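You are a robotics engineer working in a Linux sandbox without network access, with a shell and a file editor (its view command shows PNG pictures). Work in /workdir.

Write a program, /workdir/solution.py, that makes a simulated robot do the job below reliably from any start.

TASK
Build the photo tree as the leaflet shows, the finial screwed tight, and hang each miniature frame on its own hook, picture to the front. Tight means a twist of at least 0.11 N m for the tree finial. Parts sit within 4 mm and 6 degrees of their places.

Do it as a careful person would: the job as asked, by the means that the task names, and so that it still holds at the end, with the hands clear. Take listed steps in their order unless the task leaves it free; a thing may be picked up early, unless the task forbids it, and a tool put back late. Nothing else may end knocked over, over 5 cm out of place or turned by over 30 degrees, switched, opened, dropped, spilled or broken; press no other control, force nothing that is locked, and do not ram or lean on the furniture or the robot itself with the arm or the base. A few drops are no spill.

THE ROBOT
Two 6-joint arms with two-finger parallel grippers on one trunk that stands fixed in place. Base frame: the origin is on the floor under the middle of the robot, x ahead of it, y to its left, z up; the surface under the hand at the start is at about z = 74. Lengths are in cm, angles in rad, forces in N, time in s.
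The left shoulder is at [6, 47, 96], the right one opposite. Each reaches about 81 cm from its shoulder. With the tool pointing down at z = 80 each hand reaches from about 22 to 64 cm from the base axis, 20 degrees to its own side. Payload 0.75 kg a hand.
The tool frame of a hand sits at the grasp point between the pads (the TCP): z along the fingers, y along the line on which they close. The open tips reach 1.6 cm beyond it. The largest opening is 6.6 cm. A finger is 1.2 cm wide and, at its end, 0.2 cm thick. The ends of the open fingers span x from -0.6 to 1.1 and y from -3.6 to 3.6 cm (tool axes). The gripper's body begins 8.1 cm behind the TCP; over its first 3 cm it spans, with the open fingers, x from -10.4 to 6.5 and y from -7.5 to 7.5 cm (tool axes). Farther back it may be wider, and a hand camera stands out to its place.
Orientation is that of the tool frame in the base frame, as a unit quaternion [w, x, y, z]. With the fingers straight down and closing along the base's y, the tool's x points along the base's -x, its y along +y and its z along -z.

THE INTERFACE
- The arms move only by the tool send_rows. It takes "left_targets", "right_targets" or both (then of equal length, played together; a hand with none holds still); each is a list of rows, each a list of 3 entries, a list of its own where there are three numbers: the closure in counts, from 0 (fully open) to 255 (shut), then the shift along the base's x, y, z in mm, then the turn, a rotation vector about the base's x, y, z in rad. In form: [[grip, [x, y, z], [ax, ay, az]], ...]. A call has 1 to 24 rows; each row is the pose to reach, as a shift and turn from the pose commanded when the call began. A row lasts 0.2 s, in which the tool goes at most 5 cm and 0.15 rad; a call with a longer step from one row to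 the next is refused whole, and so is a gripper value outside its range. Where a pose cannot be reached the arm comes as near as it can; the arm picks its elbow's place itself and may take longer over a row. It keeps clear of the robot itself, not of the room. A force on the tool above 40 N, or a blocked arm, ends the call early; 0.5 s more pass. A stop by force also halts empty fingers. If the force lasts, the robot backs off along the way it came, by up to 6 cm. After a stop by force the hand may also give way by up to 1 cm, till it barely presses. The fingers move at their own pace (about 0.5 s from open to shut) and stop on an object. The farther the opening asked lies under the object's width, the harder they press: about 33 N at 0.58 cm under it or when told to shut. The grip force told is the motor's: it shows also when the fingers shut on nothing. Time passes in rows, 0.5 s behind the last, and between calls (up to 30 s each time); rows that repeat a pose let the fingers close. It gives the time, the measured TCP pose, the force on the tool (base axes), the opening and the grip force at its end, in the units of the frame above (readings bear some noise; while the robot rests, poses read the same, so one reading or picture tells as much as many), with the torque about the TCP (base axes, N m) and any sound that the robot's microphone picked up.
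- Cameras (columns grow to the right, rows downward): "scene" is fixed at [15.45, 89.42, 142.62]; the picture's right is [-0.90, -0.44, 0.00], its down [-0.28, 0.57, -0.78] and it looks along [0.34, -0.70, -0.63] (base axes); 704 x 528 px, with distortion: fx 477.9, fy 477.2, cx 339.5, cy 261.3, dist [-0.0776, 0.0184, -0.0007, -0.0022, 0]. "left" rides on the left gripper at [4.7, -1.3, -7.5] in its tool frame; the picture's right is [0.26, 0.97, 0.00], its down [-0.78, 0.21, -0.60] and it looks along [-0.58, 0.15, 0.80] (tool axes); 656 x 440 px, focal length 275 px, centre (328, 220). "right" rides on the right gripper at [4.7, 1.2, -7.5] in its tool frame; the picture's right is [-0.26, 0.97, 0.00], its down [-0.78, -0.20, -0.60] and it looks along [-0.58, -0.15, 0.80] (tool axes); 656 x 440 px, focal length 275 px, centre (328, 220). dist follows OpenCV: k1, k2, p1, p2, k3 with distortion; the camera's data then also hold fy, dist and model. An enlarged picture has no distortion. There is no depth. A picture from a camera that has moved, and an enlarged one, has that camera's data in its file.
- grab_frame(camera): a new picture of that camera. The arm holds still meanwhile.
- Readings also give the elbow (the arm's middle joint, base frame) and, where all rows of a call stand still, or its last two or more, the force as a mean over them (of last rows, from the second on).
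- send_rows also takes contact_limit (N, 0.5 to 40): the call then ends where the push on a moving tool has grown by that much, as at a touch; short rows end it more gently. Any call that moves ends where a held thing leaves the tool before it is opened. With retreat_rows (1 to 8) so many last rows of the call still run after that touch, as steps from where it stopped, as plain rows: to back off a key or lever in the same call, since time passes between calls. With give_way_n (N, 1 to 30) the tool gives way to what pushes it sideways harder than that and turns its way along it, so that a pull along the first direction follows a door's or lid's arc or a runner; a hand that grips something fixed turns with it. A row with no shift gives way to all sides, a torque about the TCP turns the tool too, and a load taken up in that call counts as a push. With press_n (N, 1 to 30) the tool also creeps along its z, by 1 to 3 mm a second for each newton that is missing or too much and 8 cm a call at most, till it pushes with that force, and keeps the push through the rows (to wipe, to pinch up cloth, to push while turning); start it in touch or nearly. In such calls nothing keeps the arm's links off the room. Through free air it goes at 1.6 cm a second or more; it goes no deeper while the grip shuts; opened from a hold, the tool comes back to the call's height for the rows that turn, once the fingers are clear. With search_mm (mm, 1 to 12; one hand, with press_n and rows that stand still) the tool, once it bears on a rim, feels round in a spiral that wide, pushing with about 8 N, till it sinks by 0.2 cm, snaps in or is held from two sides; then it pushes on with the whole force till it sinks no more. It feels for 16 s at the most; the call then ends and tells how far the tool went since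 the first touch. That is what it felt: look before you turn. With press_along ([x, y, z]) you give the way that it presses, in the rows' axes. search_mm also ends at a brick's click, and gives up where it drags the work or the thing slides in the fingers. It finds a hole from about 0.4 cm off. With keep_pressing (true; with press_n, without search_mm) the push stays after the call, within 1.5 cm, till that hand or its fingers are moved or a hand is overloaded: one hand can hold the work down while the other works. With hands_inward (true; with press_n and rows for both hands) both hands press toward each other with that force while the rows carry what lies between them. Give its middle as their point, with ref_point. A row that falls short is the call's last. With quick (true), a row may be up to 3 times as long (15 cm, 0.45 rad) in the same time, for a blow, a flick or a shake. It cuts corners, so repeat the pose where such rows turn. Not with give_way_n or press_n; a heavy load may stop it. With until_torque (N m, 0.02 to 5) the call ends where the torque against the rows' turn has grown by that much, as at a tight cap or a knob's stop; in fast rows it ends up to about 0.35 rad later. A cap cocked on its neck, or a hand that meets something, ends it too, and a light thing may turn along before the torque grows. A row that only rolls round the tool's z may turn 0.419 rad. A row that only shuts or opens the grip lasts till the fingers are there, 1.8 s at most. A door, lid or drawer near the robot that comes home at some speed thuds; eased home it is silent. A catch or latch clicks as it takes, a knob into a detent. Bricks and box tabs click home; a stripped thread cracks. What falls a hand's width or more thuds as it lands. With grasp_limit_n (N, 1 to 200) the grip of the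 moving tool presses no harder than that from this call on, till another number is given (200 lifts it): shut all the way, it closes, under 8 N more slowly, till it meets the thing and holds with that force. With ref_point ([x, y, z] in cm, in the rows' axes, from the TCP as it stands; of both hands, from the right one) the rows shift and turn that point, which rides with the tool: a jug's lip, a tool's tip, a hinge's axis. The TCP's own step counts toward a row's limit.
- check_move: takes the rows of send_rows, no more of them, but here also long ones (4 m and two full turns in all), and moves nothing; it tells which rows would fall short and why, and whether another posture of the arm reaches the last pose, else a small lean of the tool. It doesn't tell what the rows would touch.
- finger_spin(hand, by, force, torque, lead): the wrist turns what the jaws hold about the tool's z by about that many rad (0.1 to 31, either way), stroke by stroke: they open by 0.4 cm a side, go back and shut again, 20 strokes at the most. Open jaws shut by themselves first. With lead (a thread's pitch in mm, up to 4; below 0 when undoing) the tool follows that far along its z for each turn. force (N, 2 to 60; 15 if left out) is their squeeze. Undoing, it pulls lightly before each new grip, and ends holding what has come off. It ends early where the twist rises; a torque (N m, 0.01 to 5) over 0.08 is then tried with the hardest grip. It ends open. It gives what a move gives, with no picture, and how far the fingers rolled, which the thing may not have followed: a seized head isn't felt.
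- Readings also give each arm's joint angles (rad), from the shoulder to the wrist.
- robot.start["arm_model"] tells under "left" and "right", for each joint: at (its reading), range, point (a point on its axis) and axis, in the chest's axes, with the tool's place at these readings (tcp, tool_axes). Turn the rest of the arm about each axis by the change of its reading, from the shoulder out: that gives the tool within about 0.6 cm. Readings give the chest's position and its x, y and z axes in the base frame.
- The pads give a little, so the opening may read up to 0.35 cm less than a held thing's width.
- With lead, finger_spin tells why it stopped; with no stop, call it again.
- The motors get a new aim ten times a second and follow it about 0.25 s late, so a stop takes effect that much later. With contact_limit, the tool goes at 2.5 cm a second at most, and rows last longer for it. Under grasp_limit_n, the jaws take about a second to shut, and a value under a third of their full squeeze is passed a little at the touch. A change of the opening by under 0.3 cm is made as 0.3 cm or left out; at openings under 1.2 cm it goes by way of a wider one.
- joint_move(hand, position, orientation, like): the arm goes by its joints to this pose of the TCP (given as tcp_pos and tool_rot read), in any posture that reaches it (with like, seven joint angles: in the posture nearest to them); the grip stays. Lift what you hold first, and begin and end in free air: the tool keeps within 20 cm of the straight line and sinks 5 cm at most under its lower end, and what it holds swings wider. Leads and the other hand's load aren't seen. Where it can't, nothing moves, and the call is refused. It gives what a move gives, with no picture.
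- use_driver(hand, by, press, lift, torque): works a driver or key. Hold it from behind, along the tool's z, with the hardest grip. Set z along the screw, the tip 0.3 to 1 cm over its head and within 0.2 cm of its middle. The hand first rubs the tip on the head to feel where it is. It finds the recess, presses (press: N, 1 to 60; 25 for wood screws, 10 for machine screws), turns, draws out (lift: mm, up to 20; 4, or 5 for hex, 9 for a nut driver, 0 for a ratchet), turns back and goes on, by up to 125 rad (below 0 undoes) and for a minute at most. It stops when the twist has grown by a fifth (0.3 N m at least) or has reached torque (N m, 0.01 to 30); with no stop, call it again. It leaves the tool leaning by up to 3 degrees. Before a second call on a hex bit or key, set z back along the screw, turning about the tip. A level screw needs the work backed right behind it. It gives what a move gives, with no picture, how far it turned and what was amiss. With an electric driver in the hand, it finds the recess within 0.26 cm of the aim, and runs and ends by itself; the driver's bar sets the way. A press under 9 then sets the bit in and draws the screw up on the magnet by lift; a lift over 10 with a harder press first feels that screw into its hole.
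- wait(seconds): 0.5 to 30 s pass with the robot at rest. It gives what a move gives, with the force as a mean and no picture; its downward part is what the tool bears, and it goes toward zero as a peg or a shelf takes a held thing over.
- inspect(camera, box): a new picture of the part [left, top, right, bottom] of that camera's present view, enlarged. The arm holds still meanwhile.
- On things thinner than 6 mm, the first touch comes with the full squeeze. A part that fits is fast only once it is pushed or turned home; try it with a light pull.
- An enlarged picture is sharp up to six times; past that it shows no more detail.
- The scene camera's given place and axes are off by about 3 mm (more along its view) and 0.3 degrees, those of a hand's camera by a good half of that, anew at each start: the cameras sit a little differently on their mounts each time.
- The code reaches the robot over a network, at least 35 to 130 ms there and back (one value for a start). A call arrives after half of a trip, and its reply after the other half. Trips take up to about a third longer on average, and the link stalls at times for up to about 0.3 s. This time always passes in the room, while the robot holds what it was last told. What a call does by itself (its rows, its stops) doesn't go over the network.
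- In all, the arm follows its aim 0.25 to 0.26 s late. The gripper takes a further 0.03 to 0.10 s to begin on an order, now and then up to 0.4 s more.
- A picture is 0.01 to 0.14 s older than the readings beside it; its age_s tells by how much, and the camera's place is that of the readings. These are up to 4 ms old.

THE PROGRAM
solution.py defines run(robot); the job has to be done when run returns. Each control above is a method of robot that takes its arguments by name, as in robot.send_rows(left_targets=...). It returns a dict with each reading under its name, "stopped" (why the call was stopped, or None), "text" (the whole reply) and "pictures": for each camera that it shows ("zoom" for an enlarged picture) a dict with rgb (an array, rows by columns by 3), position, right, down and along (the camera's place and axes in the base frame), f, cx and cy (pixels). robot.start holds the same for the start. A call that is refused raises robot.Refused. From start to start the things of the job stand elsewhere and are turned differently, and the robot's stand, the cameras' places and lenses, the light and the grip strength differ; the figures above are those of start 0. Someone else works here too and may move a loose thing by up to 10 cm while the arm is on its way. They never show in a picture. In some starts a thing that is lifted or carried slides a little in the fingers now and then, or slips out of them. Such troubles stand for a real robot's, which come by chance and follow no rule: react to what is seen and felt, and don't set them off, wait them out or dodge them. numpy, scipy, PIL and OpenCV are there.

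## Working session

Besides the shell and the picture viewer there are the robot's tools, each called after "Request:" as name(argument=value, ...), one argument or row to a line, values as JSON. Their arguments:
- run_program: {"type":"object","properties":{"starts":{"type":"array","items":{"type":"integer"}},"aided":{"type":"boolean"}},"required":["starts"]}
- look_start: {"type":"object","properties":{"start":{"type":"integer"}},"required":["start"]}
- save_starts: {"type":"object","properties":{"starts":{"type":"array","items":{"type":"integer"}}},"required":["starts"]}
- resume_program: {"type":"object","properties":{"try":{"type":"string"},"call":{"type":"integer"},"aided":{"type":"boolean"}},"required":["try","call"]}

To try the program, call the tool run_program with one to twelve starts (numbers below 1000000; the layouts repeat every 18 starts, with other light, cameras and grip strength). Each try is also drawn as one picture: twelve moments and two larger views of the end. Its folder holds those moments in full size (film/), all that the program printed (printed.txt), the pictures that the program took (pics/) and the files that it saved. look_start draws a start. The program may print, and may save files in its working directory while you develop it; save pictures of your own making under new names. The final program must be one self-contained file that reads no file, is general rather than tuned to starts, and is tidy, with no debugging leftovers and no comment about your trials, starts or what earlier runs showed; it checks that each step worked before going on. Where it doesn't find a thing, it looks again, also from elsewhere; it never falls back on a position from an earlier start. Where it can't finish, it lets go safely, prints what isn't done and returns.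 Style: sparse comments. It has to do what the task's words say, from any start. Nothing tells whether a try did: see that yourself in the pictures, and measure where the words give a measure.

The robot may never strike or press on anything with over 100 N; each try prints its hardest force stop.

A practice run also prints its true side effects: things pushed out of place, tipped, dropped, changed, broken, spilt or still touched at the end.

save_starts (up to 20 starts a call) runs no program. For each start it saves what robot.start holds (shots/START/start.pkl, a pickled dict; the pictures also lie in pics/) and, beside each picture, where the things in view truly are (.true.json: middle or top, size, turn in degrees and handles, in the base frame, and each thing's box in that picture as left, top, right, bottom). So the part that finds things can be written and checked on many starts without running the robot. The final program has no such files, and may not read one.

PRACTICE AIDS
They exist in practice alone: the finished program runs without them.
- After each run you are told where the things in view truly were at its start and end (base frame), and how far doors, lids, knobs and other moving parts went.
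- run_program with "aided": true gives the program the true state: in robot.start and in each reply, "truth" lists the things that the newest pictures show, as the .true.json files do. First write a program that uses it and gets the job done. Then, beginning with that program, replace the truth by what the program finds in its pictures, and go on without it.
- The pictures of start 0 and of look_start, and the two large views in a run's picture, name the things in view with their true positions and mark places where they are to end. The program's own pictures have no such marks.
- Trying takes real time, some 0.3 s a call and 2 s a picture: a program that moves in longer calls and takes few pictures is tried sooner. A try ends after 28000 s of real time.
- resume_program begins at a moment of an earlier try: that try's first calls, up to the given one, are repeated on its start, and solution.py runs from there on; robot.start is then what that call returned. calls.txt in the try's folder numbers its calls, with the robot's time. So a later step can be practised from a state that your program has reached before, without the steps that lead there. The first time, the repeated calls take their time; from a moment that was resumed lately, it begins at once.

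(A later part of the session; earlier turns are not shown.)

```bash
cd /workdir; wc -l src/*.py; cat src/a_*.py src/b_*.py src/c_*.py src/d_*.py
```

```text
   132 src/a_geom.py
   147 src/b_models.py
    99 src/c_parts.py
    93 src/d_state.py
   191 src/e_vision.py
   112 src/e_wide.py
   309 src/f_arm.py
   248 src/g_site.py
   211 src/h_plan.py
   221 src/i_find.py
   694 src/j_job.py
  2457 total
"""Builds the photo tree with two soft arms, guided by fitting part models to camera edges."""
import contextlib
import itertools
from functools import cached_property, lru_cache

import cv2
import numpy as np
from scipy.linalg import block_diag
from scipy.optimize import linear_sum_assignment, lsq_linear
from scipy.spatial import ConvexHull, cKDTree
from scipy.spatial.distance import cdist
from scipy.spatial.transform import Rotation

# Lengths are in cm. Poses are 4x4 matrices. A part's own axes: x right, y back, z up.
TABLE = 74.0
X, Y, Z = np.eye(3)
NEXT = np.array([1, 2, 0])
DEG = np.pi / 180
RANDOM = np.random.default_rng(0)


class Trouble(Exception):
    """A step did not work."""


class Stopped(Trouble):
    """The robot ended a move early."""


class Missing(Trouble):
    """A thing is not where it was thought to be."""


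# ---------------------------------------------------------------- geometry

def rot(v):
    return cv2.Rodrigues(np.asarray(v, float))[0]


def rotvec(R):
    return Rotation.from_matrix(R[:3, :3]).as_rotvec()


def pose(p=(0, 0, 0), R=None):
    T = np.eye(4)
    T[:3, 3] = p
    if R is not None:
        T[:3, :3] = R[:3, :3]
    return T


def shift(x=0.0, y=0.0, z=0.0):
    return pose((x, y, z))


def turn(axis, degrees):
    return pose(R=rot(np.asarray(axis) * degrees * DEG))


def inv(T):
    return pose(-T[:3, :3].T @ T[:3, 3], T[:3, :3].T)


def apply(T, P):
    return np.asarray(P, float) @ T[:3, :3].T + T[:3, 3]


def norm(v):
    return np.sqrt(np.square(v).sum(-1))


def cross(a, b):
    a, b = np.asarray(a), np.asarray(b)
    return (a * b.take(NEXT, -1) - a.take(NEXT, -1) * b).take(NEXT, -1)


def unit(v):
    return v / (norm(v)[..., None] + 1e-12)


def gap(A, B):
    """Shift and turn, in base axes, that lead from pose B to pose A."""
    return np.r_[A[:3, 3] - B[:3, 3], rotvec(A[:3, :3] @ B[:3, :3].T)]


def nudged(T, d):
    return pose(T[:3, 3] + d[:3], rot(d[3:]) @ T[:3, :3])


def skew(v):
    return np.array([[0, -v[2], v[1]], [v[2], 0, -v[0]], [-v[1], v[0], 0]])


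def adjoint(T):
    A = np.zeros((6, 6))
    A[:3, :3] = A[3:, 3:] = T[:3, :3]
    A[:3, 3:] = skew(T[:3, 3]) @ T[:3, :3]
    return A


def yaw_of(T):
    return np.arctan2(T[1, 0], T[0, 0]) / DEG


def tilt_of(T):
    return np.arccos(np.clip(T[2, 2], -1, 1)) / DEG


def wrap(degrees, period=360.0):
    return (degrees + period / 2) % period - period / 2


def levelled(T):
    return pose(T[:3, 3]) @ turn(Z, yaw_of(T))


def plumb(T, pivot):
    """The pose T, levelled about a point of its own if one is given."""
    return T if pivot is None else levelled(T @ pose(pivot)) @ pose(-pivot)


def pointing(p, z, y=None):
    """A pose at p whose z axis runs along z, and whose y axis is as near to y as it can be."""
    z = unit(np.asarray(z, float))
    x = unit(cross(np.eye(3)[abs(z).argmin()] if y is None else y, z))
    return pose(p, np.c_[x, cross(z, x), z])


def grid(*axes):
    return np.array(list(itertools.product(*axes)), float)


# ---------------------------------------------------------------- shapes

# Mean and spread of each stuff's brightness, redness and yellowness, taking the table as neutral.
STUFFS = {"mark": (-1.0, 0, 0, 0.6, 0.3, 0.3), "table": (-0.1, 0, 0, 0.3, 0.03, 0.04), "wood": (-0.42, 0.15, 0.25, 0.3, 0.04, 0.065),
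          "marble": (0.1, -0.02, -0.11, 0.3, 0.03, 0.04), "bark": (-1.0, 0.28, 0.35, 0.22, 0.06, 0.08),
          "iron": (-1.05, -0.01, -0.02, 0.28, 0.07, 0.1), "brass": (-0.55, 0.23, 0.58, 0.3, 0.08, 0.16),
          "steel": (-0.4, -0.03, -0.12, 0.3, 0.04, 0.06), "hand": (-1.3, 0, -0.05, 0.4, 0.07, 0.1),
          "red": (-0.72, 0.75, 0.47, 0.3, 0.18, 0.12), "blue": (-0.69, -0.18, -0.67, 0.3, 0.1, 0.2),
          "green": (-0.73, -0.41, 0.19, 0.3, 0.15, 0.08), "yellow": (-0.48, 0.21, 0.71, 0.3, 0.05, 0.15),
          "white": (-0.05, -0.01, -0.08, 0.3, 0.03, 0.045), "purple": (-0.56, 0.25, -0.35, 0.3, 0.06, 0.15)}
VIEWS = np.array([(np.sqrt(1 - z * z) * np.cos(2.4 * i), np.sqrt(1 - z * z) * np.sin(2.4 * i), z)
                  for i, z in enumerate(np.linspace(-0.995, 0.995, 240))])


class Solid:
    """A convex piece. Edges of faces whose normal is in `seams` are joints, not outlines."""

    def __init__(self, points, stuff, seams=(), creases=True, drawn=True):
        hull = ConvexHull(points)
        self.points, self.stuff = hull.points[hull.vertices], stuff
        self.triangles = hull.points[hull.simplices]
        self.planes = hull.equations[np.unique(hull.equations.round(4), axis=0, return_index=True)[1]]
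        self.edges = []
        normals = hull.equations[:, :3]
        for i, k in itertools.product(range(len(normals) if drawn else 0), range(3)):
            j = hull.neighbors[i, k]
            bend = normals[i] @ normals[j]
            if j > i and bend < 0.9999 and all(max(normals[i] @ s, normals[j] @ s) < 0.999 for s in seams):
                a, b = hull.points[np.delete(hull.simplices[i], k)]
                self.edges.append(np.r_[a, b, normals[i], normals[j], creases and bend < 0.85])

    def surface(self, spacing):
        out = []
        for corners in self.triangles:
            n = int(norm(corners - np.roll(corners, 1, 0)).max() / spacing) + 1
            ij = np.array(np.triu_indices(n + 1)).T
            out.append(np.c_[ij[:, 0], ij[:, 1] - ij[:, 0], n - ij[:, 1]] / n @ corners)
        P = np.vstack([self.points] + out)
        return P[np.unique(np.floor(P / spacing), axis=0, return_index=True)[1]]


def box(size, centre, stuff, **kw):
    return Solid(grid(*[(-0.5, 0.5)] * 3) * size + centre, stuff, **kw)


def rod(a, b, ra, rb, stuff, n=12, ends=(False, False), **kw):
    a, b = np.array(a, float), np.array(b, float)
    axis = unit(b - a)
    u = unit(cross(axis, Y if abs(axis[1]) < 0.9 else X))
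    t = (np.arange(n) + 0.5) * 2 * np.pi / n
    ring = np.outer(np.cos(t), u) + np.outer(np.sin(t), cross(axis, u))
    seams = [s for s, shown in zip((-axis, axis), ends) if not shown]
    return Solid(np.vstack([a + ra * ring, b + rb * ring]), stuff, seams, **kw)


def wire(points, radius, stuff):
    return [rod(a, b, radius, radius, stuff) for a, b in zip(points, points[1:])]


def drum(z0, z1, r0, r1, stuff, n=32, ends=(True, True), **kw):
    return rod(Z * z0, Z * z1, r0, r1, stuff, n, ends, **kw)


def lathe(profile, stuff, n):
    t = np.arange(n) * 2 * np.pi / n
    return Solid(np.vstack([np.c_[r * np.cos(t), r * np.sin(t), np.full(n, z)] for r, z in profile]), stuff, creases=False)


def outline(corners, normal):
    """Edges drawn on a face, such as the rim of a hole."""
    corners = np.array(corners, float)
    return [np.r_[a, b, normal, normal, 1] for a, b in zip(corners, np.roll(corners, -1, 0))]


def rectangle(w, d, centre, normal=Z):
    u, v = (X, Y) if abs(normal[2]) else (X, Z)
    corners = [centre + u * i * w / 2 + v * j * d / 2 for i, j in ((1, 1), (-1, 1), (-1, -1), (1, -1))]
    return outline(corners, normal)


class Model:
    def __init__(self, solids, marks=(), spacing=0.5):
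        self.solids, self.spacing = solids, spacing
        E = np.array([e for s in solids for e in s.edges] + list(marks)).reshape(-1, 13)
        self.stuff = np.array([list(STUFFS).index(s.stuff) for s in solids for _ in s.edges] + [0] * len(marks), int)
        self.a, self.b, self.n1, self.n2, self.crease = E[:, :3], E[:, 3:6], E[:, 6:9], E[:, 9:12], E[:, 12] > 0
        self.points = np.vstack([s.points for s in solids])
        self.low, self.high = self.points.min(0), self.points.max(0)
        self.centre = (self.low + self.high) / 2
        self.radius = norm(self.points - self.centre).max()
        self.planes = np.vstack([s.planes for s in solids])
        self.first = np.cumsum([0] + [len(s.planes) for s in solids[:-1]])

    @cached_property
    def cloud(self):
        return np.vstack([s.surface(self.spacing) for s in self.solids])

    def edges_from(self, eye, step):
        """Points `step` rad apart on the edges that face the eye, with each one's direction and edge number."""
        front1, front2 = (((eye - self.a) * n).sum(1) > 0 for n in (self.n1, self.n2))
        k = np.flatnonzero((front1 != front2) | (front1 & front2 & self.crease))
        along = self.b[k] - self.a[k]
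        middle = self.a[k] + along / 2 - eye
        length = np.minimum(norm(cross(along, unit(middle))) / norm(middle), 800 * step) + 1e-9
        at = np.arange(step / 2, length.sum(), step)
        i = np.searchsorted(np.cumsum(length), at)
        return self.b[k[i]] - along[i] * ((np.cumsum(length)[i] - at) / length[i])[:, None], unit(along[i]), k[i]

    @cached_property
    def contours(self):
        """From each of the VIEWS: edge points, their directions, the way outward (zero off the outline), their stuff."""
        out = []
        for view in VIEWS:
            eye = self.centre + 100 * view
            P, along, edge = self.edges_from(eye, self.radius / 3000)
            k = np.flatnonzero(~self.hides(eye, P))
            k = k[np.linspace(0, len(k) - 1, 64).astype(int)]
            across = unit(cross(along[k], view))
            left, right = (self.hides(eye, 2 * (P[k] + side * across) - eye) for side in (-0.1, 0.1))
            out.append((P[k], along[k], across * (left * 1 - right)[:, None], self.stuff[edge[k]]))
        return [np.array(column) for column in zip(*out)]

    def hides(self, eye, P, grow=0.0, skin=0.03):
        """Which points lie behind or in the model, as seen from the eye (all in the model's axes)."""
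        ray = unit(P - eye)
        near = norm(cross(self.centre - eye, ray)) < self.radius + 2 * grow
        hidden = np.zeros(len(P), bool)
        if near.any():
            N = self.planes[:, :3]
            start = N @ eye + self.planes[:, 3] - grow + 0.012
            rate = ray[near] @ N.T
            t = -start / np.where(abs(rate) < 1e-9, 1e-9, rate)
            enter = np.maximum.reduceat(np.where(rate <= -1e-9, t, 0), self.first, 1)
            leave = np.minimum.reduceat(np.where(rate > -1e-9, t, 1e9), self.first, 1)
            reach = norm(P[near] - eye)[:, None] - skin
            hidden[near] = (enter < np.minimum(leave, reach)).any(1)
        return hidden

    def depth(self, P):
        """Roughly how far points lie outside the model (negative inside)."""
        return np.maximum.reduceat(P @ self.planes[:, :3].T + self.planes[:, 3], self.first, 1).min(1)

    def clearance(self, P, limit):
        near = ((P > self.low - limit) & (P < self.high + limit)).all(1)
        return min(limit, self.depth(P[near]).min()) if near.any() else limit


# ---------------------------------------------------------------- the kit and the hands

KNOTS = {"long": ((4.11, 0.82), (11.23, 2.38), (14.0, 2.6)),
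         "middle": ((3.08, 0.8), (7.76, 2.38), (9.5, 2.6)),
         "short": ((2.09, 0.73), (4.24, 2.38), (5.0, 2.6))}
TRUNK_TOP, HUB_TOP, FOOT_TOP, BOARD_TOP, BAIL_TOP = 6.3, 1.2, 2.0, 0.6, 7.85
SLOT_Y, SLOT_DEPTH = -4.2, 0.8
TRUNK_SPOTS = {"lower trunk": (9.5, 3.5), "upper trunk": (9.5, 10.5), "threaded trunk": (9.5, -3.5)}
SEATS = {"long": (-10, 0), "middle": (-4, 4), "short": (2, 8.5)}
HOLDERS = grid((1.05, 9.57), (-8.33, 0, 8.33))[:, ::-1]
PLATE_SPOT = (0, -7.5)
# From the leaflet: each frame's branch and side (-1 is left, seen from the front).
HOOKS = {"red": ("long", -1), "blue": ("long", 1), "green": ("middle", -1), "yellow": ("middle", 1),
         "white": ("short", -1), "purple": ("short", 1)}
# What each piece of the stem goes onto, at what height, and how deep.
STACK = {"lower trunk": ("foot", FOOT_TOP, 1.6), "long": ("lower trunk", TRUNK_TOP, 2.8),
         "upper trunk": ("lower trunk", TRUNK_TOP + HUB_TOP, 1.6), "middle": ("upper trunk", TRUNK_TOP, 2.8),
         "threaded trunk": ("upper trunk", TRUNK_TOP + HUB_TOP, 1.6), "short": ("threaded trunk", TRUNK_TOP, 2.2)}
ORDER = [*STACK, "plate", "finial", *HOOKS]


def tenon(z0, z1):
    square = grid((-1, 1), (-1, 1))
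    rings = ((0.45, z0), (0.45, z1 - 0.2), (0.31, z1))
    return Solid(np.vstack([np.c_[square * r, np.full(4, z)] for r, z in rings]), "brass")


def trunk_model(threaded):
    wood = [drum(0, 2.0, 1.094, 1.093, "bark", ends=(True, False)),
            drum(2.0, 3.9, 1.093, 0.978, "bark", ends=(False, False)),
            drum(3.9, TRUNK_TOP, 0.978, 1.086, "bark", ends=(False, True))]
    stud = [tenon(TRUNK_TOP, 7.47), drum(7.47, 8.47, 0.29, 0.29, "steel", 16, (False, True))]
    return Model(wood + (stud if threaded else [tenon(TRUNK_TOP, 9.1)]), rectangle(0.98, 0.98, 0 * Z, -Z))


def branch_model(knots):
    solids = [box((2.19, 2.19, HUB_TOP), Z * HUB_TOP / 2, "iron")]
    for side in (-1, 1):
        x, z = side * knots[-1][0], knots[-1][1]
        solids += wire([(side * 0.9, 0, 0.6)] + [(side * a, 0, b) for a, b in knots], 0.345, "iron")
        solids += wire([(x, 0, z), (x, -2.2, z), (x, -2.6, z + 0.5)], 0.19, "brass")
        leaf = [(side * (0.39 * abs(x) + a), y, b) for a, b in ((0.85, 1.4), (0.95, 2.3), (2.45, 3.3), (1.9, 1.7)) for y in (0.1, 0.3)]
        solids.append(Solid(leaf, "green", drawn=False))
    return Model(solids, rectangle(0.98, 0.98, Z * HUB_TOP) + rectangle(0.98, 0.98, 0 * Z, -Z))


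def frame_model(colour):
    bail = [(-0.8, 0, 5.8), (-1.0, 0, 6.87), (0, 0, BAIL_TOP), (1.0, 0, 6.87), (0.8, 0, 5.8)]
    return Model([box((5.2, 0.92, 5.8), Z * 2.9, colour)] + wire(bail, 0.11, "brass"),
                 [edge for face in (Y, -Y) for edge in rectangle(4.03, 4.65, 0.46 * face + 2.9 * Z, face)])


def board_model(depth, blocks):
    solids = [box(size, (x, y, BOARD_TOP + size[2] / 2), "wood") for size, (x, y) in blocks]
    return Model([box((25, depth, BOARD_TOP), Z * BOARD_TOP / 2, "wood")] + solids, spacing=0.7)


FOOT = Model([lathe(((6.99, 0), (6.99, 1.86), (6.85, FOOT_TOP)), "marble", 72), tenon(FOOT_TOP, 3.6)],
             rectangle(6.12, 0.48, np.array([0, SLOT_Y, FOOT_TOP])))
FINIAL = Model([drum(0, 1.11, 0.8, 0.8, "brass", ends=(True, False)), drum(2.95, 3.0, 0.76, 0.7, "brass", ends=(False, True)),
                lathe(((0.8, 1.11), (1.29, 1.49), (1.29, 2.54), (0.7, 3.0)), "brass", 32)], spacing=0.3)
PLATE = Model([box((6.0, 0.36, 2.8), Z * 1.4, "brass")])
PLAIN_TRUNK, THREADED_TRUNK = trunk_model(False), trunk_model(True)
BRANCHES = {name: branch_model(knots) for name, knots in KNOTS.items()}
FRAMES = {colour: frame_model(colour) for colour in HOOKS}
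BRANCH_BOARD = board_model(31, [((1.55, 1.55, 1.2), at) for at in SEATS.values()])
FRAME_BOARD = board_model(24, [((6.4, 2.2, 0.97), at) for at in HOLDERS] + [((7.2, 1.6, 0.8), PLATE_SPOT)])

FINGER = np.array([[.81, 0, 1.65], [-.17, 0, 1.62], [.81, .19, 1.65], [-.17, .19, 1.62],
                   [2.3, .52, -4], [-2.6, .67, -5], [1.92, 2.72, -4], [-2.6, 3.0, -5]])
KNUCKLE = np.array([[x, y, z] for y in (0.6, 2.9) for x, z in (
    (2.0, -3.9), (2.7, -4.3), (3.0, -5.0), (2.8, -5.7), (2.0, -8.1), (-3.6, -8.1), (-3.0, -4.6))])
PINCH = np.array([0.32, 0.0, 1.15])
OPEN, HAND_EYE = 6.59, np.array([4.7, 0, -7.5])
PALM = [box((6.6, 15.0, 3.0), (0.2, 0, -9.6), "hand", drawn=False),
        box((7.0, 7.0, 8.0), (0, 0, -14.5), "hand", drawn=False),
        box((8.4, 5.2, 6.0), (-6.2, 0, -11.1), "hand", drawn=False)]


@lru_cache(maxsize=None)
def finger_model(opening):
    return Model([Solid((shape + Y * opening / 2) * (1, side, 1), "hand", creases=False, drawn=shape is FINGER)
                  for side in (-1, 1) for shape in (FINGER, KNUCKLE)], spacing=0.8)


@lru_cache(maxsize=None)
def palm_model(side):
    return Model(PALM + [box((3.2, 2.4, 2.6), (5.0, -1.35 * side, -8.2), "hand", drawn=False)], spacing=1.2)


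LINK = Model([drum(-4, 36, 4.5, 4.5, "hand", 8, drawn=False)])
ELBOW = Model([drum(-6, 6, 7.3, 7.3, "hand", 10, drawn=False)])
PLATFORM = Model([box((45, 126, 23), (-5.2, 0, 71.5), "hand", drawn=False)])
TABLE_TOP = Model([box((122, 74, 14), (0, 37, -7), "table", drawn=False)])
# The space behind the frame board, where the leaflet leans, from the middle of the table's front edge.
LEAFLET = Model([Solid(np.array([(x, y, z) for x in (-6, 61) for y, z in ((39, 0), (74, 0), (50, 28), (74, 28))]),
                       "mark", drawn=False)])


# ---------------------------------------------------------------- what is known, and how well

class Belief:
    """One Kalman filter over the poses of all things and the hidden errors of arms and cameras."""

    def __init__(self):
        self.nodes, self.cov = [], np.zeros((0, 0))

    def add(self, node, sigma):
        self.nodes.append(node)
        self.cov = block_diag(self.cov, np.diag(np.square(sigma)))
        return slice(len(self.cov) - len(sigma), len(self.cov))

    def root(self):
        power, axes = np.linalg.eigh(self.cov)
        return axes * np.sqrt(np.maximum(power, 0))

    def nudge(self, d):
        for node in self.nodes:
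            node.nudge(d[node.at])

    def save(self):
        return self.cov.copy(), [dict(vars(node)) for node in self.nodes]

    def restore(self, saved):
        self.cov = saved[0].copy()
        for node, fields in zip(self.nodes, saved[1]):
            vars(node).update(fields)

    def fade(self, at, keep, sigma):
        self.cov[at] *= keep
        self.cov[:, at] *= keep
        self.cov[at, at] += np.diag(np.square(sigma))


def spread(across, up, lean, spin):
    return np.array([across, across, up, lean * DEG, lean * DEG, spin * DEG])


class Thing:
    """A part or a camera. Its pose is kept relative to what carries it; from a pivot of the carrier it hangs plumb."""

    def __init__(self, belief, name, model, parent, local, sigma):
        self.belief, self.name, self.model, self.parent, self.local = belief, name, model, parent, local
        self.at, self.pivot, self.white = belief.add(self, sigma), None, None

    @property
    def base(self):
        return plumb(self.parent.T, self.pivot) if self.parent else np.eye(4)

    @property
    def T(self):
        return self.base @ self.local

    def axes(self):
        return adjoint(pose(self.T[:3, 3], self.base))

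    def jacobian(self):
        """The twist about the base's origin that a change of the filter's state gives to this thing."""
        J = self.parent.jacobian() if self.parent else np.zeros((6, len(self.belief.cov)))
        if self.pivot is not None:
            J[:3] -= skew(apply(self.parent.T, self.pivot))[:, :2] @ J[3:5]
            J[3:5] = 0
        J[:, self.at] += self.axes()
        return J

    def nudge(self, d):
        self.local = nudged(self.local, d)

    def put(self, parent, local, sigma, pivot=None):
        self.parent, self.local, self.pivot = parent, local, pivot
        self.belief.fade(self.at, 0, sigma)

    def loosen(self, sigma, pivot=None):
        """Add doubt, along the carrier's axes; it may have turned about the pivot, a point of the carrier."""
        A = (np.eye(6) if pivot is None else adjoint(pose(pivot - self.local[:3, 3]))) * sigma
        self.belief.cov[self.at, self.at] += A @ A.T

    def pass_to(self, parent, sigma):
        """Change the carrier, keeping the pose and what is known of it."""
        J = self.jacobian() - parent.jacobian()
        self.parent, self.local, self.pivot = parent, inv(parent.T) @ self.T, None
        F = np.eye(J.shape[1])
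        F[self.at] = np.linalg.solve(self.axes(), J)
        self.belief.cov = F @ self.belief.cov @ F.T
        self.loosen(sigma)

    def doubt(self, other, point):
        """Standard deviation, in the worst direction, of one of its points relative to another thing."""
        J = np.c_[np.eye(3), -skew(apply(self.T, point))] @ (self.jacobian() - other.jacobian())
        return np.sqrt(np.linalg.eigvalsh(J @ self.belief.cov @ J.T)[-1])
```

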